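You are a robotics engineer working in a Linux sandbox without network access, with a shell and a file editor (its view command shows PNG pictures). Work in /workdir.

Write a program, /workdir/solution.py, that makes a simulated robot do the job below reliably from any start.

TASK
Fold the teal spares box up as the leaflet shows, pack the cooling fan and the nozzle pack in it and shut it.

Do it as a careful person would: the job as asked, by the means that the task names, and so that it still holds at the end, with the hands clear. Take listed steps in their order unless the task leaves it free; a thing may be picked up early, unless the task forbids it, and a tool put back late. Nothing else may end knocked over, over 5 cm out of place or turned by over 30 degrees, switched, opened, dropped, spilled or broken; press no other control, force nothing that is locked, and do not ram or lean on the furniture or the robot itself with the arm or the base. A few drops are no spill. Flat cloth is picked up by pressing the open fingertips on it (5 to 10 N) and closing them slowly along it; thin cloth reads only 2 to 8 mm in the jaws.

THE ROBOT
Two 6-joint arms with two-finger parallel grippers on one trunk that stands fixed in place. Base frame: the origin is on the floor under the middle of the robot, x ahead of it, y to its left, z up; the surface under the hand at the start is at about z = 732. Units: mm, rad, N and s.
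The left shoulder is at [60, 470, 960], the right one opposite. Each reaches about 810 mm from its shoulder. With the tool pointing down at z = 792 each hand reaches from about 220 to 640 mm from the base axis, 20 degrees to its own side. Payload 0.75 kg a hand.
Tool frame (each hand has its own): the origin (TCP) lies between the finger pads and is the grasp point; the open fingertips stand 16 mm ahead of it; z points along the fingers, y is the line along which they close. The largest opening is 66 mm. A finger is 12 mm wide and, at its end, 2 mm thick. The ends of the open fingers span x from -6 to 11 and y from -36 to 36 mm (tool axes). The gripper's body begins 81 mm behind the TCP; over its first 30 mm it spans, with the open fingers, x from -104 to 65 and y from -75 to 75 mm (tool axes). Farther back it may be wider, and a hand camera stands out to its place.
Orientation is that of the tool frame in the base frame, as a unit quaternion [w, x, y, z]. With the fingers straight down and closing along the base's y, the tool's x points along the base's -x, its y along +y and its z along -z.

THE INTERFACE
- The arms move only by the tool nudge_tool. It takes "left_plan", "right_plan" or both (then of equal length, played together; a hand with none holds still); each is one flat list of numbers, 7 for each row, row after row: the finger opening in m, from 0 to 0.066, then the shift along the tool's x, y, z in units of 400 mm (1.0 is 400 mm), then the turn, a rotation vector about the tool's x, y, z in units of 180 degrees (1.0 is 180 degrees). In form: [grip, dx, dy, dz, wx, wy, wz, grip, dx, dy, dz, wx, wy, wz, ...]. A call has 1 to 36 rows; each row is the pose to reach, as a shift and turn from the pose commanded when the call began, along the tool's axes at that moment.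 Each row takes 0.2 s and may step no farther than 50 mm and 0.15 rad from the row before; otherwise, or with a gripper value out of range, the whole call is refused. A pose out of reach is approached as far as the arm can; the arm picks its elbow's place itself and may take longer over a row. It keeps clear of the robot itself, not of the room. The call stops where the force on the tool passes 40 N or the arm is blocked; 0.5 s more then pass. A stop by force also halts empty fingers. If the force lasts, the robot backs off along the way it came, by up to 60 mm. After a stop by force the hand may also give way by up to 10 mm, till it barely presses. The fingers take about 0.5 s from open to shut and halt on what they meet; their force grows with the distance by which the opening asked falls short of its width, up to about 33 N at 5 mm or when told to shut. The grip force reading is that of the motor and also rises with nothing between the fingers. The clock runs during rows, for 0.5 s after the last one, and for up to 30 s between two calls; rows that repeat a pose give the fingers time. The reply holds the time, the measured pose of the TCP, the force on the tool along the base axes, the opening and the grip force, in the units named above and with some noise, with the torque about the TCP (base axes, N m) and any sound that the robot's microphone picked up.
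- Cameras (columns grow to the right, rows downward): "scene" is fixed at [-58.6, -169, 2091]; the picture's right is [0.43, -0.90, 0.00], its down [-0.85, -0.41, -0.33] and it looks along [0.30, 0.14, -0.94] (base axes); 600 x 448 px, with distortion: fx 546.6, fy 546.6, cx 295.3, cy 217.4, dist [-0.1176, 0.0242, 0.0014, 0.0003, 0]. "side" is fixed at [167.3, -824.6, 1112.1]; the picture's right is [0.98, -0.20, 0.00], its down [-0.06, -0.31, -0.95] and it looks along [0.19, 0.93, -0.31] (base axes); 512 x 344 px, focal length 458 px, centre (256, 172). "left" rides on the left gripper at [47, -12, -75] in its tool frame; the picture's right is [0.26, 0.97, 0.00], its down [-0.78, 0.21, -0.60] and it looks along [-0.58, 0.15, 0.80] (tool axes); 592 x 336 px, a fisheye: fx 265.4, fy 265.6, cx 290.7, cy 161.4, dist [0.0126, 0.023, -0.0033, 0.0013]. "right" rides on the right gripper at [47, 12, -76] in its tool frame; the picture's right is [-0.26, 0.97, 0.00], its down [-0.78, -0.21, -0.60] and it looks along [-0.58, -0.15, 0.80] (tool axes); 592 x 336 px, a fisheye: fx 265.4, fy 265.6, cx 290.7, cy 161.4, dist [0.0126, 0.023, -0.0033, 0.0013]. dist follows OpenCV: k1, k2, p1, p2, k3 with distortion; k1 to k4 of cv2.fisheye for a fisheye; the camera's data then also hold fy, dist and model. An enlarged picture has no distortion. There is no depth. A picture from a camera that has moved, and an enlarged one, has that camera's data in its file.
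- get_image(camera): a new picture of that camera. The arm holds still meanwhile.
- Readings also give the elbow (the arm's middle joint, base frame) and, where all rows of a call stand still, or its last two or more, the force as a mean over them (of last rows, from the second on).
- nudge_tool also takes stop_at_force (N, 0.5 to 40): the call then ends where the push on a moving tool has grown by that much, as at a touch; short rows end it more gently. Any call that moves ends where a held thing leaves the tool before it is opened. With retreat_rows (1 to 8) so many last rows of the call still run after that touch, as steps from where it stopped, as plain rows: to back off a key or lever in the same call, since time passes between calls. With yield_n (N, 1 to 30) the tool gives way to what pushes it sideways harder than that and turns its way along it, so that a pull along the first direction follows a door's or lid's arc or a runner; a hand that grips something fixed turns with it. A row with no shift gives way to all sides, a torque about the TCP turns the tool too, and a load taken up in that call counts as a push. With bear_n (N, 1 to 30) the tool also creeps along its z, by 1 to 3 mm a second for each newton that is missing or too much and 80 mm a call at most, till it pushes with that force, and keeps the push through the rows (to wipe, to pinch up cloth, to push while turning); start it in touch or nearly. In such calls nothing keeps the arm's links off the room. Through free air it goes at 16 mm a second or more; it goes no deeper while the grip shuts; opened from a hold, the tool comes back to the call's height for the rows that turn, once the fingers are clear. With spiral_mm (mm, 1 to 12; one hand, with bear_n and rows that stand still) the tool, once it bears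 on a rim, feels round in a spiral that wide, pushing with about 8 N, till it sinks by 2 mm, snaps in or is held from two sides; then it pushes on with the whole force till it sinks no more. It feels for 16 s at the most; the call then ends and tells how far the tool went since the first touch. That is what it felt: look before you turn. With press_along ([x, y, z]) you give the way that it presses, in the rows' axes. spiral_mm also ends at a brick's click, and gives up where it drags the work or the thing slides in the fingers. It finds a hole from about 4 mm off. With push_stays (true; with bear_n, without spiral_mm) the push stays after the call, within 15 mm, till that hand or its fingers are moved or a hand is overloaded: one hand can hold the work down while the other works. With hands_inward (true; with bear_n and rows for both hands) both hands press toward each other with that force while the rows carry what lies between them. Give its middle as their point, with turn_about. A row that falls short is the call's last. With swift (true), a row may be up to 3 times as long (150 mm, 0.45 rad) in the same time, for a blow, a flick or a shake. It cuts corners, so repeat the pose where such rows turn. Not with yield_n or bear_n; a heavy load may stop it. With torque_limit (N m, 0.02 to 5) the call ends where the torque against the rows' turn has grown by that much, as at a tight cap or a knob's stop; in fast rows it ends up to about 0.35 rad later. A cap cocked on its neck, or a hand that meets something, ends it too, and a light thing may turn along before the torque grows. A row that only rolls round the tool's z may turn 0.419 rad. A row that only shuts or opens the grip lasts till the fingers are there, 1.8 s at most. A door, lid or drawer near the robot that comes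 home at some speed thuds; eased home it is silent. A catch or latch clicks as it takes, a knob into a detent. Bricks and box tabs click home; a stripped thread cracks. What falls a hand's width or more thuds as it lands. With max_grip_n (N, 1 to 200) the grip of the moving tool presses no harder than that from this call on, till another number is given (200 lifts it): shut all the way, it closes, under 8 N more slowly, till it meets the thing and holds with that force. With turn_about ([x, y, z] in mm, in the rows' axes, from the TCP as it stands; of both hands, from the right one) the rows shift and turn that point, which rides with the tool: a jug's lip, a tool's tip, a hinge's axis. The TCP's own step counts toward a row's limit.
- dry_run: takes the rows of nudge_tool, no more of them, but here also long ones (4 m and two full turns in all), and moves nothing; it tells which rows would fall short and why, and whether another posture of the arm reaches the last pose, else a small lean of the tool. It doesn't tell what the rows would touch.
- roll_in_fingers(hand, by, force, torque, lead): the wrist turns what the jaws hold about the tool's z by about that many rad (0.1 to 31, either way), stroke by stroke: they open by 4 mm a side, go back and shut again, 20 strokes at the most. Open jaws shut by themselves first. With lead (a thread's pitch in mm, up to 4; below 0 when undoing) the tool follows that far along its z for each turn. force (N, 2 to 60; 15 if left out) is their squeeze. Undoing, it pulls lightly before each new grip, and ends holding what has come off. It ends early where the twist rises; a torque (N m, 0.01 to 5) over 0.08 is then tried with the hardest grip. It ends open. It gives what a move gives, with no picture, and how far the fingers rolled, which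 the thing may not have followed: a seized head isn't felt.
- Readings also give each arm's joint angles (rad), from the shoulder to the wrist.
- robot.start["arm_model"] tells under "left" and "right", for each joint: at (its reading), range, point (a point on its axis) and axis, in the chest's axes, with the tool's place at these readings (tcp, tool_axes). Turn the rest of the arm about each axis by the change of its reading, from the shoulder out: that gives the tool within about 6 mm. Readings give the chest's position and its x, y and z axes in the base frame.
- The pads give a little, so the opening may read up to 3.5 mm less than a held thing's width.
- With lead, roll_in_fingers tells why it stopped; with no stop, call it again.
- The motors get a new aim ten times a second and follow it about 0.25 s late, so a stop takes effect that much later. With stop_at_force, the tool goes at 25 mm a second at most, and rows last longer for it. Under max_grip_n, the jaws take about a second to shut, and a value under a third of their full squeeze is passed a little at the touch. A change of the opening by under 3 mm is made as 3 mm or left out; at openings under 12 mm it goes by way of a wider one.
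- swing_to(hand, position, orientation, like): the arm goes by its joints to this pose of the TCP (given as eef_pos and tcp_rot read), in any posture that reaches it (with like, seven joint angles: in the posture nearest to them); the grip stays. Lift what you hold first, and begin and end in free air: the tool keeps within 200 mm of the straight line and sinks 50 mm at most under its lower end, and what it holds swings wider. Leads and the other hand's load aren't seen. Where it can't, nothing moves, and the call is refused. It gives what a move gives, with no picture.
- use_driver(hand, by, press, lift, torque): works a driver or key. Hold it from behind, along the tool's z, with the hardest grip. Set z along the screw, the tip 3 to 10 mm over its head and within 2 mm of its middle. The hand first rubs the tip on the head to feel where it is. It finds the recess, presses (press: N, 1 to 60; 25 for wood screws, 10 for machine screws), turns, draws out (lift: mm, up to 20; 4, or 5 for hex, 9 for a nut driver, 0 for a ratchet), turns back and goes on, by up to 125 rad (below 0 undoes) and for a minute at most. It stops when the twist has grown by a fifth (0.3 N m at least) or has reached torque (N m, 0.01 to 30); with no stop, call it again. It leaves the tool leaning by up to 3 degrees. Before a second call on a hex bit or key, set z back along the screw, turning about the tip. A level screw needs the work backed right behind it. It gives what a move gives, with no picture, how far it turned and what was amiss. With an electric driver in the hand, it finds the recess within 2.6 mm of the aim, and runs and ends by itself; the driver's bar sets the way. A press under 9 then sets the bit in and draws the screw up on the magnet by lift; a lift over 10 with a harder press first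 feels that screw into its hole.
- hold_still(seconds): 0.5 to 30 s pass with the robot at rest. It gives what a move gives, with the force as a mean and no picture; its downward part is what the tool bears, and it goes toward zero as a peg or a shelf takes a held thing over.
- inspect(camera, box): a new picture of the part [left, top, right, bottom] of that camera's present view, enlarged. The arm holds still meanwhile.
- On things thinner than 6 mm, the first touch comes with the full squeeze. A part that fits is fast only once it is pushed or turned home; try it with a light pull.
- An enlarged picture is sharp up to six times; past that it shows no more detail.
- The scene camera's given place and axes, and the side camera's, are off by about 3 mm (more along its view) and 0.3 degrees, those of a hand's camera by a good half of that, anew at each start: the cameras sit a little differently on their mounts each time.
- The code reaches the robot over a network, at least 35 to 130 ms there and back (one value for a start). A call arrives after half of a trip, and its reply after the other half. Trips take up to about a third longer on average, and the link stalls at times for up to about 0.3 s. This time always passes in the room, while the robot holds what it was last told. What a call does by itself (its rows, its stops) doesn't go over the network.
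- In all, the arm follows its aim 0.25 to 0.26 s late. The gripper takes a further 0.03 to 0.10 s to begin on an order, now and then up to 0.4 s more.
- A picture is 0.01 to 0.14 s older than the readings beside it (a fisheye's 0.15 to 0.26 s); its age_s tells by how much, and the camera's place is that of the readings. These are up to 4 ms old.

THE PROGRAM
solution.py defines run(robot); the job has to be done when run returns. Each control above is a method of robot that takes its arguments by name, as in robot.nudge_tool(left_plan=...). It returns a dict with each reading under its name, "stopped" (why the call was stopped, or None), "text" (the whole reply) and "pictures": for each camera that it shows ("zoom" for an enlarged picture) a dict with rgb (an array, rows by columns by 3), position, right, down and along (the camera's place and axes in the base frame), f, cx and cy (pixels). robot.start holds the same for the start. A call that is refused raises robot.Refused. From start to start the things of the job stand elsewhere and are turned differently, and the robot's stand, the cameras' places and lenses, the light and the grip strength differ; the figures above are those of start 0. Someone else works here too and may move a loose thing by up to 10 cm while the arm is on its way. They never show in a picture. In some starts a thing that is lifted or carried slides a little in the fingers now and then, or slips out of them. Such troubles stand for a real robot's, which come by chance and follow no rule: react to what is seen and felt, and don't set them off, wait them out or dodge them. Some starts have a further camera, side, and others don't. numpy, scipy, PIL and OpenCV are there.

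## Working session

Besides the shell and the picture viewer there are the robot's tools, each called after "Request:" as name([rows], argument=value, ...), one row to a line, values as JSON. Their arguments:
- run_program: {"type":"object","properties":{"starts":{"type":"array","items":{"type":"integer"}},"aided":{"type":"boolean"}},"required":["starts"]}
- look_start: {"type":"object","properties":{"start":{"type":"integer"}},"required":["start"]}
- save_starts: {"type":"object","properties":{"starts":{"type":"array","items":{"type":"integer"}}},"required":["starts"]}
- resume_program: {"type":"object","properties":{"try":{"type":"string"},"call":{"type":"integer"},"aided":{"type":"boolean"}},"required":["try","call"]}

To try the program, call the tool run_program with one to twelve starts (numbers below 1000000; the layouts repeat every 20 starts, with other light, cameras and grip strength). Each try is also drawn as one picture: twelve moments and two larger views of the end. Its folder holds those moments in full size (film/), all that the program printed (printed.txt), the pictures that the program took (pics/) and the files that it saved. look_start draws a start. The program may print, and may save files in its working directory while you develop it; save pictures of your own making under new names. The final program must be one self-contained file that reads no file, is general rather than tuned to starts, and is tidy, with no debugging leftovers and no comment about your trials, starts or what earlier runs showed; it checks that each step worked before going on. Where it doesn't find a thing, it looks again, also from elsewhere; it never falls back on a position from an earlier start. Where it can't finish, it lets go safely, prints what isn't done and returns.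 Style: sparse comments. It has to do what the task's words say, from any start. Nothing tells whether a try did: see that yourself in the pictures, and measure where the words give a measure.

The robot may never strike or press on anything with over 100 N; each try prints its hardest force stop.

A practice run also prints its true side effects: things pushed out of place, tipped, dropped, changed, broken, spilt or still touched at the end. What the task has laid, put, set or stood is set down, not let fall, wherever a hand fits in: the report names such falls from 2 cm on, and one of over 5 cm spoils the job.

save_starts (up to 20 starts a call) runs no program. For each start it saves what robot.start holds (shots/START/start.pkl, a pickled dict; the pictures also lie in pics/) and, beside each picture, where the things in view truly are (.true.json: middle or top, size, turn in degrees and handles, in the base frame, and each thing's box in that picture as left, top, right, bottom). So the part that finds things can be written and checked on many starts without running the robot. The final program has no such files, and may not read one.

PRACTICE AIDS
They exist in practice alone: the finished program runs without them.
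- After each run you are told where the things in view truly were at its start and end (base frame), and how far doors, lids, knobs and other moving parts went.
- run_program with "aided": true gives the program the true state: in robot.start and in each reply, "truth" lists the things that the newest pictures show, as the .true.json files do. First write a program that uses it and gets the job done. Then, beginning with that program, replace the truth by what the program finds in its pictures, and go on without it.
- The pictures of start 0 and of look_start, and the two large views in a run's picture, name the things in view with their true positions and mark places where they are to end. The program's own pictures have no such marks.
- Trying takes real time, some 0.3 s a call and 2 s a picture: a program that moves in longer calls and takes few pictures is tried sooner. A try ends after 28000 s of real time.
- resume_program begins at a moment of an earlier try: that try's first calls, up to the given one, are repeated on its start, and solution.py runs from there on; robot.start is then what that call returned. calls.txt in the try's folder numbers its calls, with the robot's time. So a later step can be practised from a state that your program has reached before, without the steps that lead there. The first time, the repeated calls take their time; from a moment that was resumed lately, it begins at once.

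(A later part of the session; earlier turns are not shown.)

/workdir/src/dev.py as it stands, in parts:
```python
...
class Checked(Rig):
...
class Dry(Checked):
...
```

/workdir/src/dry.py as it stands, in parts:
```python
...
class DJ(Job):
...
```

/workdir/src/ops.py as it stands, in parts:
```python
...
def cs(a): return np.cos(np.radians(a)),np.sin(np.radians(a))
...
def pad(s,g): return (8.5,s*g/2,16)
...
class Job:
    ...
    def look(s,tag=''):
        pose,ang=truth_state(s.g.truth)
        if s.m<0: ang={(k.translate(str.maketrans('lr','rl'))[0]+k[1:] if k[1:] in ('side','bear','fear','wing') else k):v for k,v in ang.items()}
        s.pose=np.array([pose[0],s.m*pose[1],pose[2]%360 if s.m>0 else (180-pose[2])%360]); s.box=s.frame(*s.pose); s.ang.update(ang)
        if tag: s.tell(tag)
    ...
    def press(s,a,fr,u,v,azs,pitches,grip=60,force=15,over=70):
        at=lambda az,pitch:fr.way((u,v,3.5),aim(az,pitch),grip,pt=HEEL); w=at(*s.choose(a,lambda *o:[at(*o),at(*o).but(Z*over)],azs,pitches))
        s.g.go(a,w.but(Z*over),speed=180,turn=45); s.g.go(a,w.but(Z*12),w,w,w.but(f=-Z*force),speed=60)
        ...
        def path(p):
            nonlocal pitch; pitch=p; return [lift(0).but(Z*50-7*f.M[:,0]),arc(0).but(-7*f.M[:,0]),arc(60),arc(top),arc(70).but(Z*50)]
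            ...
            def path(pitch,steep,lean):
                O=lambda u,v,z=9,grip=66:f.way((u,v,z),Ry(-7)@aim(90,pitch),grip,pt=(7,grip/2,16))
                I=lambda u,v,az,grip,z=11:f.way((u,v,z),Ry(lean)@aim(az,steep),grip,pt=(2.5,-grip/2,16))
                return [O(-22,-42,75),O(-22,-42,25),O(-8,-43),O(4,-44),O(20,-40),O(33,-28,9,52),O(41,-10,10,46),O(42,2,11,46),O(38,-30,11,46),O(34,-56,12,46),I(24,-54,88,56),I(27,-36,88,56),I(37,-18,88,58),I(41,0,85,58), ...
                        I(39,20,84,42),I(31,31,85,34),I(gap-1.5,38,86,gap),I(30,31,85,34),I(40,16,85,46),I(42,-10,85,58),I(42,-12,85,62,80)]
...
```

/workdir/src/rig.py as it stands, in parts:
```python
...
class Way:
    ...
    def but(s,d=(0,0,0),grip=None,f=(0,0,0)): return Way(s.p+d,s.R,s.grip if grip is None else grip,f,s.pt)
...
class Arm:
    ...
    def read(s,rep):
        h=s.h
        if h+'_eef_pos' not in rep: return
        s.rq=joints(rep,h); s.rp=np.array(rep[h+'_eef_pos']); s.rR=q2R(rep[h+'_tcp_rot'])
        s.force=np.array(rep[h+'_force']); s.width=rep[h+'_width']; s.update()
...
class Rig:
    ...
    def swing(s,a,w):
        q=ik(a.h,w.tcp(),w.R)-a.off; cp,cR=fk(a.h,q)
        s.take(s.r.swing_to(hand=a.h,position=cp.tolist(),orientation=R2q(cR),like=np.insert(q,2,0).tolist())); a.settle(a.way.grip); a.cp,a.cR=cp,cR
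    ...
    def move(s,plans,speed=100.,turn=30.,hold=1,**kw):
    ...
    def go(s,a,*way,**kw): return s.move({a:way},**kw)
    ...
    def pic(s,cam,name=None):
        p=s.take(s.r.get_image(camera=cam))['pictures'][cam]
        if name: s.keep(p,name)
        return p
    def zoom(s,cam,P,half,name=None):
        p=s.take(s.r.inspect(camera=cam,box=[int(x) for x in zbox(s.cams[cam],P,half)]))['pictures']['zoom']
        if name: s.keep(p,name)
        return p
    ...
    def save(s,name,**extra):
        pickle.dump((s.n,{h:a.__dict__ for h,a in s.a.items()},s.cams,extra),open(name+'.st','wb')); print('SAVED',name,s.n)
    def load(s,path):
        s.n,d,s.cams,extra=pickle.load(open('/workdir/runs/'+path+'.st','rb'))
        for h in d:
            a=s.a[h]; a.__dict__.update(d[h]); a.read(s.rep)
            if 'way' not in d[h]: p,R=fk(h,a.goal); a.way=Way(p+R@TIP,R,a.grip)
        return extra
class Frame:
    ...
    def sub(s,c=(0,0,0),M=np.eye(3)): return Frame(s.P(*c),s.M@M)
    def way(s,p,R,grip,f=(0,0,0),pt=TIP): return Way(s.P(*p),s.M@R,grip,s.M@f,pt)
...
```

```bash
cd /workdir; cat src/boxm.py src/geo.py src/dev.py src/dry.py /tmp/d.py mont.py
```

```text
from base0 import *
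import cv2
TABLE=732.; TH=3.
def _sym(p): return p+[(-u,v) for u,v in p[::-1]]
def _mir(p): return [(-u,v) for u,v in p[::-1]]
_side=[(86.5,-68.8),(139.4,-68.8),(139.4,68.8),(86.5,68.8)]
_bear=[(90,68.3),(137.8,68.3),(137.8,108.3),(128.2,128.1),(90,128.1)]
_fear=[(u,-v) for u,v in _bear[::-1]]
_wing=[(82,131.2),(90.9,133),(100.2,138.6),(109.2,149),(117.9,163),(126.5,180.3),(126.5,233.3),(82,250.5)]
# name: parent, pivot (u, v), axis (u, v), outline in the flat blank (anticlockwise)
PANELS={
 'base':(None,None,None,_sym([(86.5,-71.6),(86.5,71.6)])),
 'rside':('base',(86.5,0),(0,-1),_side),
 'lside':('base',(-86.5,0),(0,1),_mir(_side)),
 'rbear':('rside',(113,68.3),(1,0),_bear),
 'lbear':('lside',(-113,68.3),(1,0),_mir(_bear)),
 'rfear':('rside',(113,-68.3),(-1,0),_fear),
 'lfear':('lside',(-113,-68.3),(-1,0),_mir(_fear)),
 'front':('base',(0,-71.6),(-1,0),_sym([(88,-124.6),(88,-77),(86.5,-71.6)])),
 'top':('front',(0,-124.6),(-1,0),_sym([(84,-131.3),(84,-124.6)])),
 'inner':('top',(0,-131.3),(-1,0),_sym([(30.3,-182.7),(32,-185.7),(63,-185.7),(64.8,-182.7),(80.7,-182.7),(83.8,-131.3)])),
 'back':('base',(0,71.6),(1,0),_sym([(86.5,71.6),(86.5,124.6)])),
 'lid':('back',(0,124.6),(1,0),_sym([(82.6,124.6),(82.6,257.6)])),
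 'rwing':('lid',(82,191),(0,-1),_wing),
 'lwing':('lid',(-82,191),(0,1),_mir(_wing)),
 'flap':('lid',(0,257.6),(1,0),_sym([(77,257.6),(65.3,302)])),
}
TN={'rside':'right side','lside':'left side','rbear':'right back ear','lbear':'left back ear','rfear':'right front ear','lfear':'left front ear','front':'front wall','top':'wall top','inner':'inner wall','back':'back wall','lid':'lid','rwing':'right lid wing','lwing':'left lid wing','flap':'lid flap'}
def frames(ang):
    """Pose (R, t) of each panel: flat (u, v, height over the mid-plane) -> box frame."""
    F={'base':(np.eye(3),np.array([0,0,TH/2]))}
    for n,(par,piv,ax,_) in PANELS.items():
        if par is None: continue
        R0,t0=F[par]; a=np.radians(ang.get(n,0.)); R=rv(np.array([ax[0],ax[1],0.])*a); p=np.array([piv[0],piv[1],0.])
        F[n]=(R0@R,t0+R0@(p-R@p))
    return F
CEN={'base':(0,0),'back':(0,98.2),'front':(0,-98.2),'inner':(0,-157.4),'lbear':(-113,97.6),'rbear':(113,97.6),'lfear':(-113,-97.6),'rfear':(113,-97.6),'lwing':(-102.1,194.5),'rwing':(102.1,194.5),'lside':(-113.1,0),'rside':(113.1,0),'lid':(0,191.2),'flap':(0,279.6),'top':(0,-128.1)}
def truth_state(tr):
    T={t['name']:t for t in tr}
    ang={k:T['teal spares box '+v]['now'] for k,v in TN.items() if 'teal spares box '+v in T}
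    F=frames(ang); A=[];B=[]
    if 'teal spares box' in T: A.append([0,0,1.5]); B.append(T['teal spares box']['centre'])
    for k,v in TN.items():
        t=T.get('teal spares box '+v)
        if t is None: continue
        par=PANELS[k][0]; ok=True; q=par
        while q!='base':
            ok&= q in ang; q=PANELS[q][0]
        if not ok: continue
        A.append(F[k][0]@[*CEN[k],0]+F[k][1]); B.append(t['centre'])
        if 'ear' not in k: A.append(F[par][0]@[*PANELS[k][1],0]+F[par][1]); B.append(t['pivot'])
    A=np.array(A,float);B=np.array(B,float)
    if len(A)<3: return None,ang
    a=A[:,:2]-A[:,:2].mean(0); b=B[:,:2]-B[:,:2].mean(0)
    yaw=np.arctan2((a[:,0]*b[:,1]-a[:,1]*b[:,0]).sum(),(a*b).sum())
    c=B.mean(0)-rz(yaw)@A.mean(0)
    return np.array([c[0],c[1],np.degrees(yaw)]),ang
def flat_edges(step=4.):
    S=4; m=np.zeros((520*S,320*S),np.uint8)
    for n,(_,_,_,pl) in PANELS.items():
        cv2.fillPoly(m,[np.round((np.array(pl)+[160,200])*S*16).astype(np.int32)],1,shift=4)
    P=[];N=[]
    for n,(_,_,_,pl) in PANELS.items():
        pl=np.array(pl,float)
        for a,b in zip(pl,np.roll(pl,-1,0)):
            L=np.linalg.norm(b-a)
            if L<7: continue
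            d=(b-a)/L; nr=np.array([d[1],-d[0]])
            for s in np.arange(2.5,L-2.4,step):
                p=a+d*s
                if all(m[int((p[1]+nr[1]*k+200)*S),int((p[0]+nr[0]*k+160)*S)]==0 for k in (1.5,3,5,8)): P.append(p);N.append(nr)
    return np.array(P),np.array(N)
def tealness(rgb):
    f=cv2.GaussianBlur(rgb.astype(np.float32),(0,0),0.7)
    return (f[...,1]-f[...,0])/(cv2.GaussianBlur(f.sum(2),(0,0),1.0)/3+12)
def moved(c,x):
    R=rv(x[3:]); d=dict(c); d['position']=c['position']+x[:3]
    for k in ('right','down','along'): d[k]=R@c[k]
    return d
def samp(im,q):
    q=q.astype(np.float32); return cv2.remap(im,q[...,0],q[...,1],cv2.INTER_LINEAR,borderMode=cv2.BORDER_CONSTANT,borderValue=np.nan)
def fit_cam(c,pose,x0=None,dbg=None):
    from scipy.optimize import least_squares
    P,N=flat_edges(3); R=Rz(pose[2]); W=np.c_[P,np.full(len(P),TH)]@R.T+[pose[0],pose[1],TABLE]; N=np.c_[N,0*N[:,0]]@R.T
    T=tealness(c['rgb']); g=cv2.GaussianBlur(c['rgb'][...,0].astype(np.float32),(0,0),0.7); x=np.zeros(6) if x0 is None else x0
    lin=c['rgb'][...,1].astype(np.float32)-c['rgb'][...,0]
    hi=np.percentile(T[T>0.2],50)
    for rad in (40,30,20,12,6,4,3):
        cc=moved(c,x); u=proj(cc,W); t=proj(cc,W+np.cross([0,0,1],N))-u; n=np.c_[t[:,1],-t[:,0]]; n*=np.sign(((proj(cc,W+N)-u)*n).sum(1))[:,None]; n/=np.linalg.norm(n,axis=1)[:,None]
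        s=np.arange(-rad-3,rad+3.01,0.5); q=u[:,None]+n[:,None]*s[None,:,None]
        v=samp(T,q); r=samp(g,q); d=np.nan_to_num(v[:,:-4]-v[:,4:]); 
        ok=(v[:,:-12]>hi*0.6)&(v[:,12:]<0.0)&(r[:,12:]>r[:,:-12]*1.5); d=d[:,4:-4]*ok
        k=np.argmax(d*(1-0.3*np.abs(s[6:-6])/rad),1); i=np.arange(len(k)); good=d[i,k]>hi*0.25
        k=k+6; j=np.clip(k[:,None]+np.arange(-7,8),0,len(s)-1); L=np.nan_to_num(samp(lin,q))[i[:,None],j]
        a,b=L[:,:2].mean(1),L[:,-2:].mean(1); fr=np.clip((L-b[:,None])/np.maximum(a-b,1)[:,None],-0.1,1.1)
        off=s[k]+0.5*(fr.sum(1)-7.5); tgt=u+n*off[:,None]
        f=lambda x: np.r_[((proj(moved(c,x),W[good])-tgt[good])*n[good]).sum(1),x[:3]/30*rad/3,x[3:]/0.1*rad/3]
        x=least_squares(f,x,loss='cauchy',f_scale=max(0.5,rad/5),x_scale=[1,1,1,.005,.005,.005]).x
    e=f(x)[:-6]
    if dbg is not None:
        im=cv2.resize(c['rgb'],None,fx=2,fy=2); 
        for a,gd in zip(proj(moved(c,x),W),good): cv2.circle(im,(int(a[0]*2+1),int(a[1]*2+1)),1,(255,0,0) if gd else (255,255,0),-1)
        Image.fromarray(im).save(dbg)
    return x,(np.abs(e)<1).sum(),np.median(np.abs(e))
from boxm import *
from scipy.spatial import ConvexHull
import itertools
def _bx(x,y,z): return np.array(list(itertools.product(x,y,z)),float)
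def hand_parts(h,g):
    s=SIDE[h]; P={}
    for k in (-1,1):
        f=np.r_[_bx((-3,8),(g/2,g/2+2.5),(16,)),_bx((-24,26),(g/2+3,g/2+26),(-45,))]; P['f%d'%k]=f*[1,k,1]
        P['r%d'%k]=_bx((-24,26),(g/2+3,g/2+26),(-45,-81))*[1,k,1]
    P['bar']=_bx((-25,25),(-75,75),(-81,-104))
    P['cam']=np.r_[_bx((44,65),(s*3,s*25),(-74,-97))]
    P['stalk']=_bx((20,55),(s*5,s*23),(-85,-105))
    P['blk']=np.r_[_bx((-104,),(-24,24),(-98,-122)),_bx((-60,),(-24,24),(-85,-140)),_bx((-25,),(-24,24),(-104,-140))]
    P['mot']=_bx((-30,30),(-32,32),(-104,-225))
    return P
def draw(im,c,V,col,sc=1):
    H=ConvexHull(V); u=proj(c,V)*sc
    for i,sim in enumerate(H.simplices):
        for j,nb in enumerate(H.neighbors[i]):
            if nb>i and H.equations[i,:3]@H.equations[nb,:3]<0.999:
                a,b=np.delete(sim,j); cv2.line(im,tuple(np.round(u[a]*16).astype(int)),tuple(np.round(u[b]*16).astype(int)),col,1,cv2.LINE_AA,4)
from rig import *
from geo import hand_parts, draw
from scipy.spatial import ConvexHull
_c={}
def _solid(V,step=12):
    H=ConvexHull(V); pts=[V]
    for t in H.simplices:
        for a,b in ((0,1),(1,2),(0,2)):
            n=int(np.linalg.norm(V[t[a]]-V[t[b]])/step)+1; pts.append(V[t[a]]+(V[t[b]]-V[t[a]])*np.linspace(0,1,n+1)[:,None])
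    return np.unique(np.round(np.vstack(pts),1),axis=0),np.unique(np.round(H.equations,4),axis=0)
def hand(h,g):
    k=(h,round(g/2))
    if k not in _c: _c[k]={n:_solid(V) for n,V in hand_parts(h,g).items()}
    return _c[k]
def body(h,q,g):
    p,R,e,w,F=fk(h,q,True); o={}
    for n,(P,E) in hand(h,g).items(): N=E[:,:3]@R.T; o[n]=(P@R.T+p,np.c_[N,E[:,3]-N@p])
    if 'arm' not in _c: _c['arm']=_solid(np.array([(x,y,z) for x in (-300,20) for y in (-30,30) for z in (-28,28)],float),25)
    P,E=_c['arm']; N=E[:,:3]@F.T; o['arm']=(P@F.T+w,np.c_[N,E[:,3]-N@w])
    return o
def gap(A,B):
    best=(1e9,'')
    for n,(P,E) in A.items():
        for m,(Q,G) in B.items():
            if np.max(np.r_[P.min(0)-Q.max(0),Q.min(0)-P.max(0)])>min(best[0],60): continue
            d=min((P@G[:,:3].T+G[:,3]).max(1).min(),(Q@E[:,:3].T+E[:,3]).max(1).min())
            if d<best[0]: best=(d,n+'-'+m)
    return best
def boxbody(fr,ang):
    F=frames(ang); o={}
    for n,(_,_,_,pl) in PANELS.items():
        if n not in _c: _c[n]=_solid(np.array([(u,v,z) for u,v in pl for z in (-1.5,1.5)],float),6)
        P,E=_c[n]; R=fr.M@F[n][0]; t=fr.P(*F[n][1]); N=E[:,:3]@R.T; o[n]=(P@R.T+t,np.c_[N,E[:,3]-N@t])
    return o
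def check(g,tr,tag='',box=None):
    n=len(next(iter(tr.values()))); w={}
    def up(k,v,what=''):
        if v<w.get(k,(1e9,))[0]: w[k]=(v,what)
    for k in sorted({*range(0,n,2),n-1}):
        bd={}
        for a in g.a.values():
            q,gr=(tr[a][k][0],tr[a][k][2].grip) if a in tr else (a.goal,a.way.grip); bd[a.h]=b=body(a.h,q,max(gr,0))
            if a not in tr: continue
            up('reach',UP+FORE-np.linalg.norm(fk(a.h,q,True)[3]-shoulder(a.h)),a.h); mm=np.minimum(q-LIM[:,0],LIM[:,1]-q); up('lim',np.degrees(mm.min()),f'j{mm.argmin()}'); up('q5',np.degrees(abs(q[4])))
            for nm,(P,E) in b.items():
                up('plate',np.maximum(P[:,0]-178,P[:,2]-833).min(),nm)
                up('leaf',((595-P[:,0])*0.82+(P[:,2]-732)*0.57).min(),nm)
                if nm[0]!='f': up('table',P[:,2].min()-732,nm)
            if box is not None: up('box',*gap({n:v for n,v in b.items() if n[0]!='f'},box))
        up('hands',*gap(bd['left'],bd['right']))
    lim=dict(reach=15,lim=5,q5=15,plate=20,leaf=15,table=15,hands=15,box=6)
    bad={k:f'{v[0]:.0f} {v[1]}' for k,v in w.items() if v[0]<lim[k]}
    if bad: print('TIGHT',tag,bad)
    return w
class Checked(Rig):
    tag=''; boxstate=None
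    def trace(s,*a):
        import traceback
        tr=super().trace(*a); f=[x for x in traceback.extract_stack() if 'ops' in x.filename or 'solution' in x.filename or 'tmp' in x.filename][-1]
        check(s,tr,f'{f.name}:{f.lineno}',boxbody(*s.boxstate()) if s.boxstate else None); return tr
class Dry(Checked):
    def __init__(s):
        st=pickle.load(open('/workdir/shots/12/start.pkl','rb'))
        class R: start=st
        super().__init__(R); s.time=0; s.shots=[]
    def place(s,a,q):
        a.rq=q; a.rp,a.rR=fk(a.h,q); a.update(); a.goal=q
    def swing(s,a,w): s.place(a,ik(a.h,w.tcp(),w.R)); a.way=w
    def move(s,plans,speed=100.,turn=30.,hold=1,**kw):
        tr=s.trace(plans,speed,turn,hold)
        for a,L in tr.items(): s.place(a,L[-1][0]); a.way=L[-1][2]; a.width=a.way.grip
        s.time+=len(L)*0.2+0.6; return True
    def wait(s,t): s.time+=t
    def pic(s,*a,**k): pass
    def zoom(s,*a,**k): pass
    def save(s,*a,**k): pass
def sketch(g,fr,ang,size=420,scale=1.0):
    out=[]
    for right,up in (((0,-1,0),(1,0,0)),((0,-1,0),(0,0,1)),((1,0,0),(0,0,1))):
        r=fr.M@Rz(180)@np.array(right,float); u=fr.M@Rz(180)@np.array(up,float); al=np.cross(u,r); c0=fr.P(0,30,90)
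        c=dict(position=c0-al*1e5,right=r,down=-u,along=al,f=1e5*scale,cx=size/2,cy=size/2); im=np.full((size,size,3),255,np.uint8); F=frames(ang)
        for n,(_,_,_,pl) in PANELS.items():
            V=np.array([(a,b,z) for a,b in pl for z in (-1.5,1.5)]); draw(im,c,(V@F[n][0].T+F[n][1])@fr.M.T+fr.c,(0,150,130))
        for a in g.a.values():
            p,R=fk(a.h,a.goal)
            for V in hand_parts(a.h,max(a.way.grip,0)).values(): draw(im,c,V@R.T+p,(220,0,0) if a.h=='left' else (0,0,220))
        out.append(im)
    return np.hstack(out)
from dev import *; from ops import *
class DJ(Job):
    snap=(); ims=[]; draw={}; cur='x'
    def look(s,tag=''):
        s.box=s.frame(*s.pose)
        if tag=='rest': s.ang[s.cur]=7
        if tag in s.snap: s.ims.append(sketch(s.g,s.box,s.draw))
class Null(Dry):
    def move(s,plans,**k):
        for a,w in plans.items(): a.way=w[-1]
        return True
import sys; sys.path.insert(0,'/workdir/src')
from dry import *
g=Dry(); j=DJ(g); j.pose=np.array([383,12,166.]); j.look()
g.swing(j.F,j.box.way((0,-100,120),aim(120,55),66)); g.swing(j.B,j.box.way((0,100,120),aim(-90,55),66))
j.drag((405,30,159),-80,160); j.pose=np.array([405,30,159.]); j.look()
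j.cur='lside'; j.fold_side('lside')
g.move({j.B:[j.box.way((0,100,120),aim(-90,55),66)],j.F:[j.box.way((0,-100,120),aim(90,55),66)]})
j.cur='rside'; j.fold_side('rside')
j.snap=('swept',); j.draw=dict(lside=90,rside=90); g.boxstate=lambda:(j.box,j.draw)
j.fold_ears(False); j.snap=(); 
g.move({j.B:[j.box.way((0,100,120),aim(-90,55),66)],j.F:[j.box.way((0,-100,120),aim(90,55),66)]})
j.fold_ears(True)
Image.fromarray(np.vstack(j.ims)).save('/workdir/v/a.png'); print(g.time)
print(j.chosen[-6:])
import sys
from PIL import Image, ImageDraw
def mont(files,cols,out,scale=1.0):
    ims=[Image.open(f).convert('RGB') for f in files]
    w=max(i.size[0] for i in ims); h=max(i.size[1] for i in ims)
    M=Image.new('RGB',(w*cols,h*((len(ims)+cols-1)//cols)))
    for j,i in enumerate(ims):
        d=ImageDraw.Draw(i); d.text((3,3),files[j].split('/')[-1][:-4],fill=(255,255,0),stroke_width=1,stroke_fill=(0,0,0))
        M.paste(i,(w*(j%cols),h*(j//cols)))
    if scale!=1: M=M.resize((int(M.size[0]*scale),int(M.size[1]*scale)),Image.LANCZOS)
    M.save(out)
if __name__=='__main__':
    mont(sys.argv[4:],int(sys.argv[2]),sys.argv[1],float(sys.argv[3]))
```

```bash
cd /workdir; ls runs/021_start12 runs/021_start12/film v | head -90; cat src/ctl.py | sed -n 60,125p; tail -12 runs/021_start12/printed.txt
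```

```text
runs/021_start12:
calls.txt
ears.st
film
film.png
pics
printed.txt
solution.py
z1.pkl
z1.png
z2.pkl
z2.png

runs/021_start12/film:
00_128s.png
01_136s.png
02_143s.png
03_152s.png
04_163s.png
05_174s.png
06_185s.png
07_196s.png
08_206s.png
09_218s.png
10_231s.png
11_233s.png

v:
a.png
b.png
leaf.png
leafb.png
rect.png
rect_raw.png
sc0.png
sc12.png
sc18.png
sc6.png
        k=0
        while k<n+hold:
            rows={a:[] for a in tr}; prev={a:(a.cp,a.cR) for a in tr}; cnt=0; done={}
            while k<n+hold and cnt<34:
                tg={a:fk(a.h,L[k][4]-a.off-sag(a.h,L[k][0])+FRIC*L[k][1]) for a,L in tr.items()}
                sub=int(max(np.ceil(max(np.linalg.norm(tg[a][0]-prev[a][0])/48,np.linalg.norm(Rot.from_matrix(prev[a][1].T@tg[a][1]).as_rotvec())/0.145,1e-6)) for a in tr))
                if cnt+sub>36: break
                for a in tr:
                    r=Rot.from_matrix(prev[a][1].T@tg[a][1]).as_rotvec()
                    for f in np.arange(1,sub+1)/sub:
                        p=prev[a][0]+(tg[a][0]-prev[a][0])*f; R=prev[a][1]@rv(r*f)
                        rows[a]+=[tr[a][k][2]/1000,*(a.cR.T@(p-a.cp)/400),*(Rot.from_matrix(a.cR.T@R).as_rotvec()/np.pi)]
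                    prev[a]=tg[a]; done[a]=tr[a][k]
                cnt+=sub; k+=1
            rep=s.take(s.r.nudge_tool(**{a.h+'_plan':[float(x) for x in v] for a,v in rows.items()},**kw))
            for a in tr: (a.cp,a.cR),(a.goal,a.sgn,a.grip,a.F)=prev[a],done[a][:4]
            for a in s.a.values(): LOG.append((a.h,ik(a.h,a.cp,a.cR,a.rq),a.rq,a.force,a.moment))
            note=[l for l in rep['text'].split('\n') if not l.startswith(('left_','right_','clock','chest','left joints','right joints','stops so'))]
            if note: print('NOTE',s.n,note)
            if rep['stopped']:
                print('STOP',s.n,rep['stopped'])
                for a in tr: a.cp,a.cR,a.goal,a.F=a.rp,a.rR,a.q,np.zeros(3)
                return False
        return True
    def go(s,a,*way,**kw): return s.move({a:way},**kw)
    def pic(s,cam,name=None):
        rep=s.take(s.r.get_image(camera=cam)); p=rep['pictures'][cam]
        if name: s.keep(p,name)
        return p
    def zoom(s,cam,P,half,name=None):
        rep=s.take(s.r.inspect(camera=cam,box=[int(x) for x in zbox(s.cams[cam],P,half)])); p=rep['pictures']['zoom']
        if name: s.keep(p,name)
        return p
    def keep(s,p,name):
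        Image.fromarray(p['rgb']).save(name+'.png'); pickle.dump((p,{h:(a.q,a.width,a.mount,a.off) for h,a in s.a.items()},s.truth),open(name+'.pkl','wb'))
    def save(s,name,**extra):
        pickle.dump((s.n,{h:a.__dict__ for h,a in s.a.items()},s.cams,extra),open(name+'.st','wb')); print('SAVED',name,s.n); pickle.dump(LOG,open('log.pkl','wb'))
    def load(s,path):
        s.n,d,s.cams,extra=pickle.load(open('/workdir/runs/'+path+'.st','rb'))
        for h in d: s.a[h].__dict__.update(d[h]); s.a[h].read(s.rep)
        return extra
    def err(s,a):
        p,R=a.aimed(); return a.tip-p
def calibrate(rig,a,pose):
    sg=SIDE[a.h]; c=np.array([pose[0],pose[1],TABLE]); D=[]
    for d,az,pi,ro in [((-30,-60,130),50,75,0),((-20,-90,100),50,80,70),((20,40,110),55,55,40),((10,-30,80),85,55,-20),((-40,-60,100),55,80,-70),((40,-60,100),25,55,-40)]:
        rig.go(a,(c+np.array(d)*[1,sg,1],aim(az*sg,pi,ro*sg)),speed=180,turn=40,hold=3)
        p=rig.pic(a.h); x,n,e=fit_cam(p,pose); print(a.h,'track',rig.err(a),n,round(e,2))
        D.append((a.rq,a.rR,rv(x[3:])@(a.rp-p['position'])+p['position']+x[:3]-a.rp,x[3:]))
    def res(x):
        o=[]
        for q,R,d,r in D:
            p0,R0=fk(a.h,q); p1,R1=fk(a.h,q+np.radians(x[:6]))
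            o+=list(p1-p0+R@x[6:9]-d)+list(3*np.degrees(Rot.from_matrix(R1@R0.T).as_rotvec()+R@np.radians(x[9:])-r))
        return np.r_[o,x[:6]/4,x[6:9]/3,x[9:]/0.4]
    r=least_squares(res,np.zeros(12),loss='soft_l1'); print(a.h,r.x,'rms',np.sqrt((r.fun[:-12]**2).mean()))
    a.goal=a.goal+np.radians(r.x[:6])-a.off; a.off=np.radians(r.x[:6]); a.mount=r.x[6:]; a.update()
class Box:
    def __init__(s,pose): s.c=np.array([pose[0],pose[1],TABLE]); s.yaw=pose[2]; s.M=Rz(pose[2])
    def P(s,u,v,z): return s.c+s.M@[u,v,z]
def at(P,R,pt): return np.asarray(P)-R@(np.asarray(pt,float)-TIP)
def tell(g,tag=''):
    pose,ang=truth_state(g.truth); T={t['name']:t for t in g.truth}
    print(tag,'n',g.n,'pose',pose,'tilt',T.get('teal spares box',{}).get('tilt'),{k:round(v) for k,v in ang.items() if abs(v)>0.6},'L',g.err(g.L),g.L.force,'R',g.err(g.R),g.R.force)
e 97 [407.   23.3 157.8]  {'lbear': 103} F [ 2 -2 -3] [-6  3 14] B [-1  2 -1] [2 6 1]
swept 98 [406.7  24.2 157.6]  {'lside': 83, 'lbear': 162} F [ 3 -3 -3] [-4  3 16] B [-2  3  0] [3 6 3]
held 99 [406.6  24.2 157.7]  {} F [ 3 -3 -3] [-5  3 13] B [-2  2 -1] [1 2 2]
rest 100 [406.3  24.3 157.7]  {'lside': 79, 'lbear': 95} F [ 3 -3 -3] [-4  2 14] B [ 0  0 -2] [ 0  0 -3]
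c 102 [407.   25.7 157.6]  {'rside': 87, 'rbear': 131} F [ 3 -4 -3] [ 0  1 13] B [-1  2  1] [2 7 2]
d 103 [407.   25.8 157.6]  {'rside': 79, 'rbear': 66} F [ 3 -4 -3] [ 0  2 12] B [0 0 0] [ 0 -4 -3]
e 104 [407.1  25.8 157.5]  {'rside': 85, 'rbear': 106} F [ 3 -4 -3] [ 0  2 13] B [0 1 0] [2 7 2]
TIGHT fold_ears:79 {'hands': '13 blk-blk'}
swept 105 [410.8  26.6 158.6]  {'rside': 91, 'rbear': 161} F [ 2 -7 -3] [-1  0 12] B [-2  0 -1] [1 8 1]
held 106 [410.8  26.6 158.6]  {'rbear': 162} F [ 2 -7 -3] [-2  0 14] B [-1 -1 -1] [0 3 2]
rest 107 [410.8  26.4 158.7]  {'rside': 82, 'rbear': 96} F [ 2 -7 -3] [-1  0 14] B [-1  0 -1] [-1  1 -2]
SAVED ears 111
```

View /workdir/runs/021_start12/z2.png

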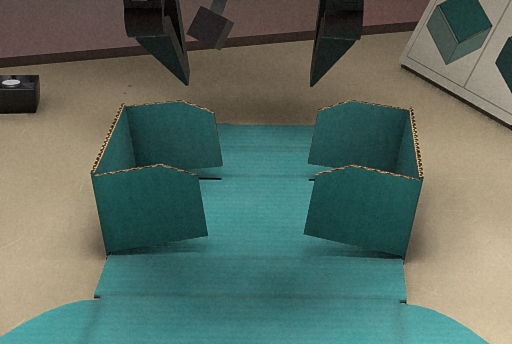

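```bash
cd /workdir; cat >> src/ops.py <<'EOF'
    def raise_front(s):
        g=s.g; hold,work=s.B,s.F; pt=pad(1,66); L=111.; fr=lambda:s.box.sub(M=Rz(90)).sub((-71.6,0,1.5)); f=fr()
        tool=lambda ramp:Ry(ramp)@aim(90,pitch)
        def lift(a,n=6):
            c,sn=cs(a); return f.way((-L*c,0,L*sn),tool(-8+a/3),66,n*np.array([c,0,-sn])+(min(a/10,1)-(a==0))*np.array([sn,0,c]),pt)
        def arc(a,r):
            c,sn=cs(a); return f.way((-r*c,0,r*sn),tool(-25),66,1.5*np.array([sn,0,c]),pt)
        pitch=66
        s.press(hold,s.box,0,15,(-90,-80,-100),(58,54,62),grip=16,over=90); s.look('hold')
        for k in range(2):
            f=fr()
            if s.ang.get('front',0)>3: break
            w=f.way((-L-8,0,0),tool(-8),66,pt=pt)
            g.go(work,w.but(Z*(60 if k==0 else 15)),speed=180,turn=45); g.go(work,w,w.but(f=-2*Z),speed=60)
            g.go(work,lift(0),speed=20); s.look('touch')
            g.go(work,*[lift(a) for a in np.linspace(0,15,4)],speed=50,hold=0); s.look('lift')
            g.go(work,*[lift(a) for a in np.linspace(15,32,4)],speed=50,hold=0); s.look('lift'); g.zoom('scene',s.box.c,130,'l%d'%k)
            g.go(work,f.way((-L-10,0,55),tool(-8),66,pt=pt),speed=80); s.look('rest')
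EOF
cat > /tmp/d.py <<'EOF'
import sys; sys.path.insert(0,'/workdir/src')
from dry import *
g=Dry(); j=DJ(g); j.pose=np.array([411,26,159.]); j.look()
g.swing(j.F,j.box.way((0,-100,120),aim(100,55),66)); g.swing(j.B,j.box.way((0,100,120),aim(-90,55),66))
j.snap=('touch',); j.draw=dict(lside=82,rside=82,lbear=96,rbear=96,lfear=96,rfear=96); g.boxstate=lambda:(j.box,j.draw)
j.cur='front'; j.raise_front()
Image.fromarray(np.vstack(j.ims)).save('/workdir/v/a.png'); print(g.time)
print(j.chosen[-6:])
EOF
python3 /tmp/d.py
```

```text
TIGHT press:36 {'box': '-1 r1-rbear'}
14.200000000000003
[('r', (-90, 58), 6.9)]
```

View /workdir/v/a.png

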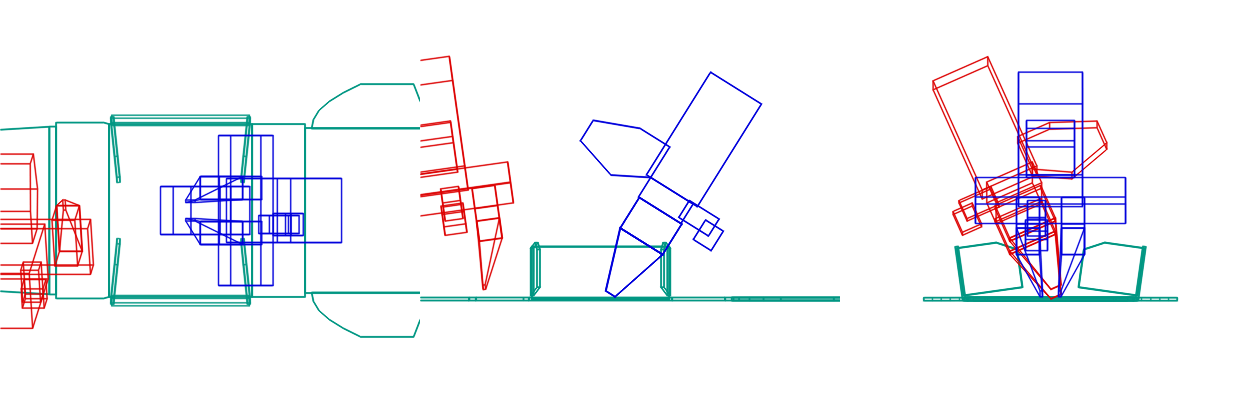

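```bash
cd /workdir; sed -i 's/s.press(hold,s.box,0,15,(-90,-80,-100),(58,54,62),grip=16,over=90)/s.press(hold,s.box,0,10,(-90,-80,-100),(62,66),grip=16,over=90)/' src/ops.py; python3 /tmp/d.py
cat > solution.py <<'EOF'
import sys; sys.path.insert(0,'/workdir/src')
from dev import *; from ops import *
def run(robot):
    g=Checked(robot); g.load('021_start12/ears'); j=Job(g)
    g.zoom('scene',[400,30,732],110); j.look('start')
    j.raise_front()
    g.save('lifted')
EOF
```

```text
TIGHT press:36 {'box': '5 r-1-lbear'}
TIGHT raise_front:99 {'hands': '15 bar-blk'}
14.200000000000003
[('r', (-90, 62), 13.5)]
```

Request:
resume_program(try="021_start12", call=111, aided=true)

```text
start 12: the program ran to its end; ended at 257 s after 17 calls; force stops 0; side effects: spares box is still touched; picture: runs/022_start12/film.png
truly, at the start (base frame, mm): teal spares box middle [383.0, 12.0, 733.0], turned 166.0 degrees; cooling fan middle [305.0, 317.0, 742.0], turned -106.0 degrees; teal spares box inside top [382.0, 11.0, 735.0], turned 166.0 degrees; nozzle pack middle [529.0, -314.0, 741.0], turned -128.0 degrees; teal spares box right front ear middle [297.0, 135.0, 733.0], turned to -0.0 degrees (shut 90.0, open 0.0); teal spares box front wall middle [407.0, 108.0, 733.0], turned to -0.0 degrees (shut 90.0, open 0.0); teal spares box wall top middle [414.0, 137.0, 733.0], turned to -0.0 degrees (shut 90.0, open 0.0); teal spares box back wall middle [358.0, -83.0, 733.0], turned to -0.0 degrees (shut 90.0, open 0.0); teal spares box inner wall middle [421.0, 165.0, 733.0], turned to -0.0 degrees (shut 90.0, open 0.0); teal spares box lid middle [336.0, -173.0, 733.0], turned to -0.0 degrees (shut 90.0, open 0.0); teal spares box right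 side middle [273.0, 40.0, 733.0], turned to -0.0 degrees (shut 90.0, open 0.0); teal spares box right back ear middle [249.0, -54.0, 733.0], turned to 0.0 degrees (shut 90.0, open 0.0); teal spares box right lid wing middle [236.0, -151.0, 733.0], turned to 0.0 degrees (shut 90.0, open 0.0); teal spares box left back ear middle [468.0, -110.0, 733.0], turned to 0.0 degrees (shut 90.0, open 0.0); teal spares box left lid wing middle [434.0, -201.0, 733.0], turned to 0.0 degrees (shut 90.0, open 0.0); teal spares box lid flap middle [314.0, -259.0, 733.0], turned to 0.0 degrees (shut 90.0, open 0.0)
truly, at the end (base frame, mm): teal spares box middle [410.0, 24.0, 733.0], turned 158.0 degrees; cooling fan middle [305.0, 317.0, 742.0], turned -106.0 degrees; teal spares box inside top [409.0, 22.0, 735.0], turned 158.0 degrees; nozzle pack middle [529.0, -314.0, 741.0], turned -128.0 degrees; teal spares box inner wall middle [468.0, 170.0, 735.0], turned to 0.3 degrees (shut 90.0, open 0.0); teal spares box right back ear middle [329.0, -14.0, 764.0], turned to 96.1 degrees (shut 90.0, open 0.0); teal spares box left back ear middle [444.0, -60.0, 765.0], turned to 94.6 degrees (shut 90.0, open 0.0); teal spares box wall top middle [458.0, 143.0, 735.0], turned to 0.1 degrees (shut 90.0, open 0.0); teal spares box back wall middle [374.0, -67.0, 733.0], turned to 0.1 degrees (shut 90.0, open 0.0); teal spares box right side middle [326.0, 58.0, 760.0], turned to 81.7 degrees (shut 90.0, open 0.0); teal spares box left side middle [495.0, -10.0, 760.0], turned to 79.3 degrees (shut 90.0, open 0.0); teal spares box right front ear middle [377.0, 107.0, 764.0], turned to 96.6 degrees (shut 90.0, open 0.0); teal spares box front wall middle [446.0, 115.0, 734.0], turned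 to 1.1 degrees (shut 90.0, open 0.0); teal spares box left front ear middle [492.0, 61.0, 765.0], turned to 96.2 degrees (shut 90.0, open 0.0); teal spares box lid middle [339.0, -154.0, 734.0], turned to -0.1 degrees (shut 90.0, open 0.0); teal spares box right lid wing middle [243.0, -119.0, 734.0], turned to 0.2 degrees (shut 90.0, open 0.0)
truly, parts that move: teal spares box right front ear turns from 90 (shut) to 0 (open) degrees: -0 at the start, -0.5 to 163.1 on the way, 96.6 at the end; teal spares box front wall turns from 90 (shut) to 0 (open) degrees: -0 at the start, -0.1 to 7.8 on the way, 1.1 at the end; teal spares box wall top turns from 90 (shut) to 0 (open) degrees: -0 at the start, -0.9 to 6.6 on the way, 0.1 at the end; teal spares box back wall turns from 90 (shut) to 0 (open) degrees: -0 at the start, -0.3 to 0.4 on the way, 0.1 at the end; teal spares box inner wall turns from 90 (shut) to 0 (open) degrees: -0 at the start, -0.6 to 5.9 on the way, 0.3 at the end; teal spares box lid turns from 90 (shut) to 0 (open) degrees: -0 at the start, -0.1 to 0.2 on the way, -0.1 at the end; teal spares box right side turns from 90 (shut) to 0 (open) degrees: -0 at the start, -0 to 91.4 on the way, 81.7 at the end; teal spares box right back ear turns from 90 (shut) to 0 (open) degrees: 0 at the start, -0.5 to 162.2 on the way, 96.1 at the end
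start 112 [410.8  26.3 158.7]  {'rside': 82, 'lside': 79, 'rbear': 96, 'lbear': 95, 'rfear': 97, 'lfear': 96} F [ 0 -1  0] [-6  0 -1] B [1 1 1] [-3 -5 -1]
hold 114 [410.6  26.1 158.7]  {} F [ 0 -1  1] [-3  0  0] B [1 3 0] [ -2 -10  13]
touch 117 [410.2  25.3 158.6]  {} F [ 4  0 -3] [ 7 -6  1] B [2 4 0] [-1 -3 17]
lift 118 [410.2  24.7 158.4]  {'front': 8, 'top': 7, 'inner': 6} F [ 3  0 -5] [ 4 -6 -4] B [1 4 0] [-2 -2 17]
TIGHT raise_front:99 {'hands': '15 bar-blk'}
lift 119 [410.3  24.4 158.3]  {'front': 1, 'top': -1, 'inner': -1} F [ 3 12 -3] [ 1  0 -2] B [1 5 0] [-1 -4 16]
rest 121 [410.3  24.4 158.3]  {} F [ 1 -1 -1] [-5  2 -2] B [1 5 0] [-2 -3 15]
touch 124 [410.1  24.2 158.3]  {} F [ 2  0 -2] [ 6 -8  1] B [1 5 0] [-1 -2 16]
lift 125 [410.1  24.  158.2]  {} F [ 1 11 -1] [ 0 -1 -3] B [1 5 0] [-2 -3 15]
TIGHT raise_front:99 {'hands': '14 bar-blk'}
lift 126 [410.1  24.  158.3]  {} F [ 3 12 -3] [ 0  0 -3] B [1 5 0] [-1 -3 17]
rest 128 [410.1  24.  158.3]  {} F [ 2  0 -1] [-5  1 -2] B [1 5 0] [-2 -3 14]
SAVED lifted 128
```

```bash
cd /workdir; python3 - <<'EOF'
s=open('src/ops.py').read()
s=s[:s.index('    def raise_front')]
s+='''    def raise_front(s):
        g=s.g; hold,work=s.B,s.F; pt=pad(1,66); fr=lambda:s.box.sub(M=Rz(90)).sub((-71.6,0,1.5)); f=fr()
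        grab=lambda b,grip,z=30:b.sub((86.5,0,1.5),Ry(90-s.ang['rside'])).way((0,0,z),aim(-90,60),grip)
        tilted=s.box.sub((0,71.6,4),Rx(-9)).sub((0,-71.6,0)); pitch=66
        tool=lambda ramp:Ry(ramp)@aim(90,pitch)
        def arc(a,r,ramp):
            c,sn=cs(a); return f.way((-r*c,0,r*sn),tool(ramp),66,min(a/30,1.5)*np.array([sn,0,c]),pt)
        wait=f.way((-135,0,8),tool(-30),66,pt=pt)
        g.move({hold:[grab(s.box,36,90)],work:[wait.but(Z*60)]},speed=180,turn=45); g.move({hold:[grab(s.box,36)],work:[wait]},speed=80)
        g.go(hold,grab(s.box,0),hold=4); s.look('grabbed'); print(hold.width)
        g.go(hold,grab(tilted,0),speed=40,turn=15); s.look('tilted'); g.zoom('scene',s.box.c,130,'l0'); g.pic(work.h,'l1')
        g.go(work,f.way((-92,0,8),tool(-30),66,pt=pt),speed=60); s.look('under')
        g.go(hold,grab(s.box,0),speed=40,turn=15); g.go(hold,grab(s.box,30),hold=3); g.go(hold,grab(s.box,30,85)); s.look('down')
        s.press(hold,s.box,0,10,(-90,-80,-100),(62,66),grip=16,over=80); s.look('hold'); f=fr()
        g.save('under')
        for a0,a1 in ((6,30),(30,60),(60,85)):
            g.go(work,*[arc(a,np.interp(a,(0,40,90),(90,80,80)),-30) for a in np.linspace(a0,a1,4)],speed=60); s.look('arc')
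        g.zoom('scene',s.box.c,130,'l2'); g.pic(hold.h,'l3')
'''
open('src/ops.py','w').write(s)
EOF
sed -i "s/j.snap=('touch',)/j.snap=('under','arc'); j.ang['rside']=82/" /tmp/d.py; python3 /tmp/d.py
```

```text
0.0
TIGHT raise_front:93 {'q5': '8 '}
TIGHT raise_front:95 {'q5': '12 '}
TIGHT press:36 {'box': '5 r-1-lbear'}
TIGHT raise_front:99 {'hands': '-7 f-1-blk'}
22.400000000000002
[('r', (-90, 62), 13.5)]
```

View /workdir/v/a.png

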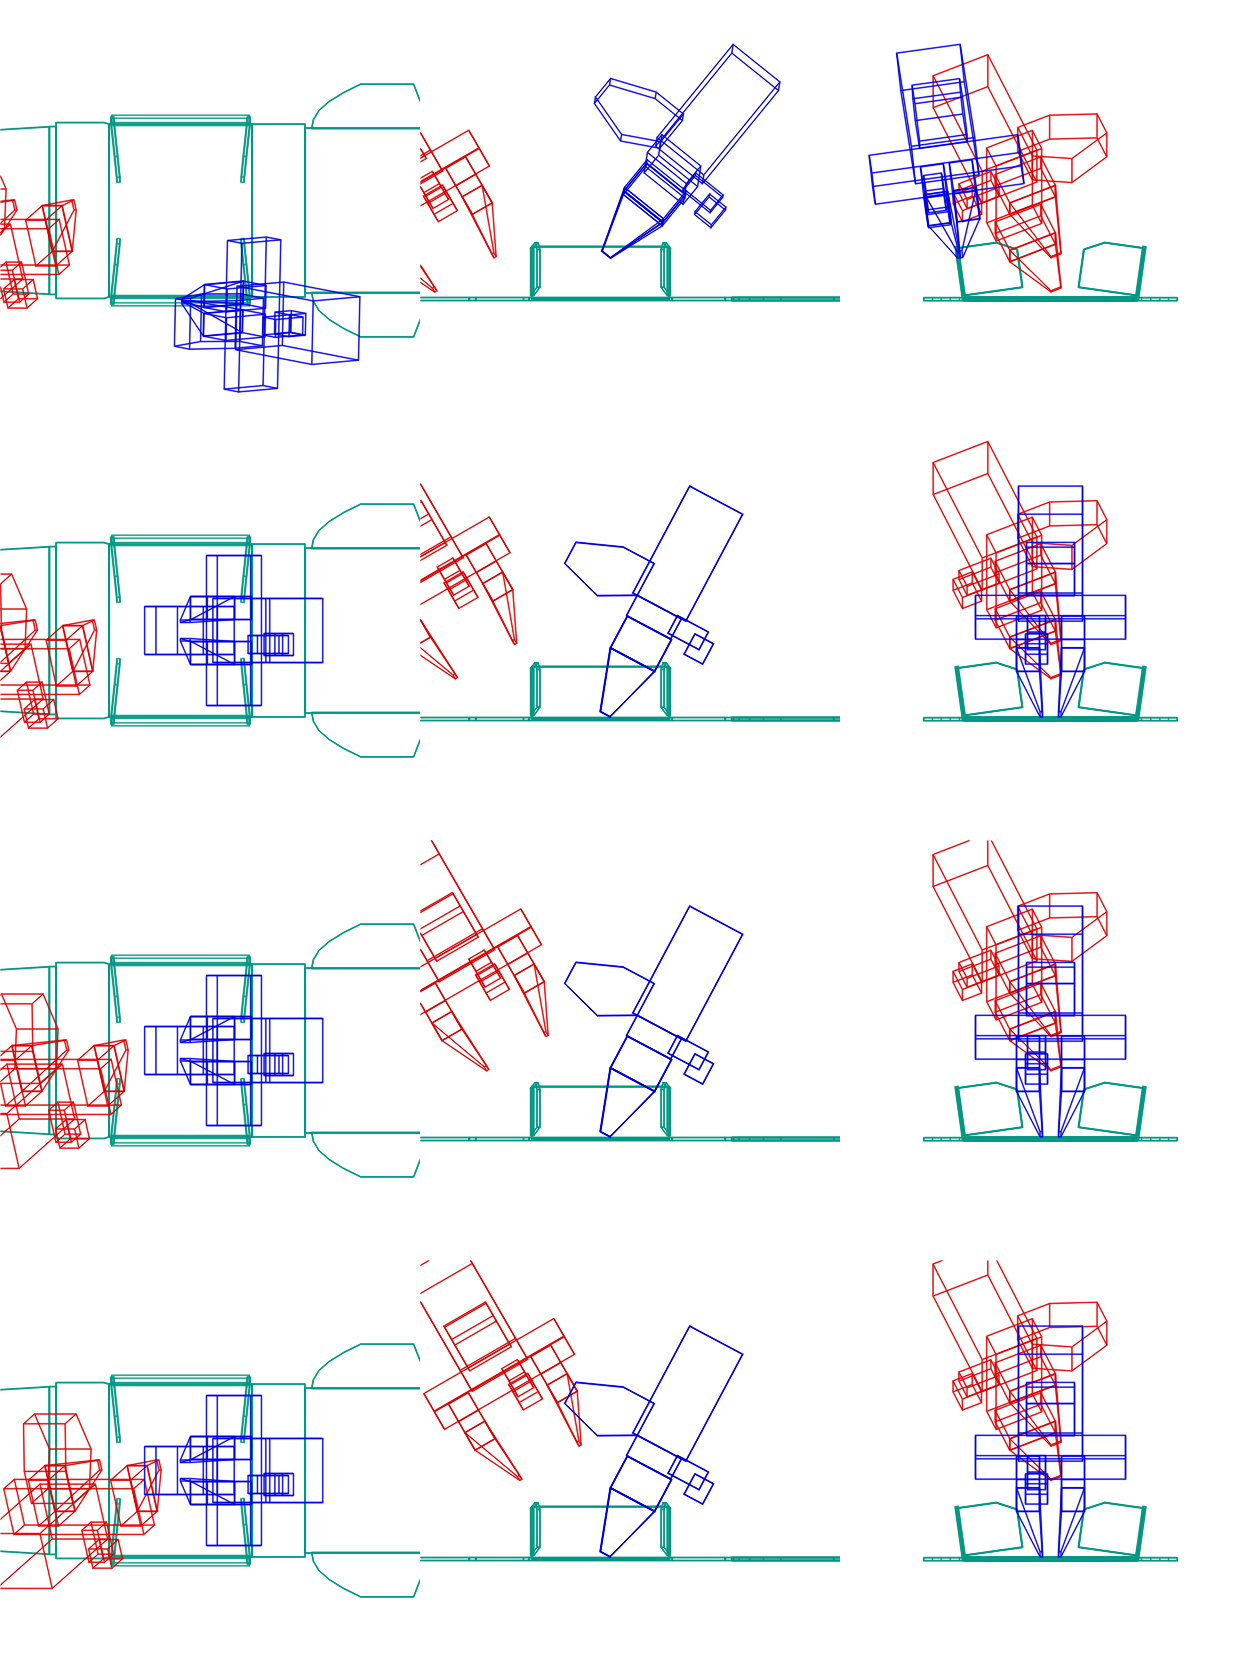

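```bash
cd /workdir; python3 - <<'EOF'
s=open('src/ops.py').read()
s=s[:s.index('    def raise_front')]
s+='''    def raise_front(s):
        g=s.g; hold,work=s.B,s.F; fr=lambda:s.box.sub(M=Rz(90)).sub((-71.6,0,1.5)); f=fr()
        grab=lambda b,grip,z=30:b.sub((86.5,0,1.5),Ry(90-s.ang['rside'])).way((0,0,z),aim(-90,72),grip)
        tilted=s.box.sub((0,71.6,4),Rx(-9)).sub((0,-71.6,0)); pitch=66
        at=lambda x,z,push=(0,0,0):f.way((x,0,z),Ry(-30)@aim(90,pitch),36,push,pad(1,36))
        def arc(a,n=1.5):
            c,sn=cs(a); r=np.interp(a,(0,40),(90,80)); return at(-r*c,r*sn,min(a/30,1)*n*np.array([sn,0,c]))
        g.move({hold:[grab(s.box,36,90)],work:[at(-135,70)]},speed=180,turn=45); g.move({hold:[grab(s.box,36)],work:[at(-135,8)]},speed=80)
        g.go(hold,grab(s.box,0),hold=4); s.look('grabbed'); print(hold.width)
        g.go(hold,grab(tilted,0),speed=40,turn=15); s.look('tilted'); g.zoom('scene',s.box.c,130,'l0'); g.pic(work.h,'l1')
        g.go(work,at(-92,8),speed=60); s.look('under')
        g.go(hold,grab(s.box,0),speed=40,turn=15); g.go(hold,grab(s.box,30),hold=3); g.go(hold,grab(s.box,30,85)); s.look('down')
        s.press(hold,s.box,0,10,(-90,-80,-100),(62,66),grip=16,over=80); s.look('hold'); f=fr()
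        for a0,a1 in ((6,30),(30,55),(55,80)):
            g.go(work,*[arc(a) for a in np.linspace(a0,a1,4)],speed=60); s.look('arc')
        g.zoom('scene',s.box.c,130,'l2'); g.pic(hold.h,'l3'); g.wait(4)
        g.go(work,*[arc(a,0) for a in np.linspace(80,35,5)],at(-115,45),speed=80); s.look('rest')
    def lock_front(s):
        g=s.g; hold,work=s.B,s.F; f=s.box.sub(M=Rz(90)).sub((-71.6,0,1.5)); pitch=62
        lead=lambda x,z,ramp,grip=44,push=(0,0,0):f.way((x,0,z),Ry(ramp)@aim(90,pitch),grip,push,(5,-grip/2-1,16))
        both=lambda z,ramp,grip,x=-1.5:f.way((x,0,z),Ry(ramp)@aim(90,pitch),grip,pt=(5,grip/2,16))
        g.go(work,lead(-115,60,-30),lead(-70,58,-30)); s.look('behind')
        g.go(work,lead(-45,70,-30),lead(-20,80,-30),lead(5,84,-30),speed=50); s.look('up')
        g.go(work,lead(22,80,-26),lead(34,68,-22),speed=40); s.look('over')
        g.go(work,both(40,-18,44),speed=40); s.look('flat'); g.zoom('scene',s.box.c,130,'m0'); g.pic(hold.h,'m1')
        g.go(work,both(24,-10,42),speed=40); s.look('down')
        g.go(work,both(14,-4,34),both(12,0,24),speed=20); s.look('near')
        g.go(work,both(12,0,10),speed=15,hold=3); s.look('pinch'); print(work.width,g.rep['text'][-200:])
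        g.go(work,both(12,0,10).but(grip=0),hold=6); s.look('pinch'); print(work.width); g.zoom('scene',s.box.c,130,'m2'); g.pic(hold.h,'m3')
        g.go(work,both(12,0,10).but(grip=26),hold=4); s.look('open'); g.go(work,both(80,0,26,-8))
EOF
open('src/ops.py','w').write(s)
''' if 0 else '''    def raise_front(s):
        pass
'''
EOF
echo
```

```text
  File "<stdin>", line 3
    s+='''    def raise_front(s):
       ^
SyntaxError: unterminated triple-quoted string literal (detected at line 32)
bash: syntax error near unexpected token `'src/ops.py','w''
bash: `open('src/ops.py','w').write(s)'
```

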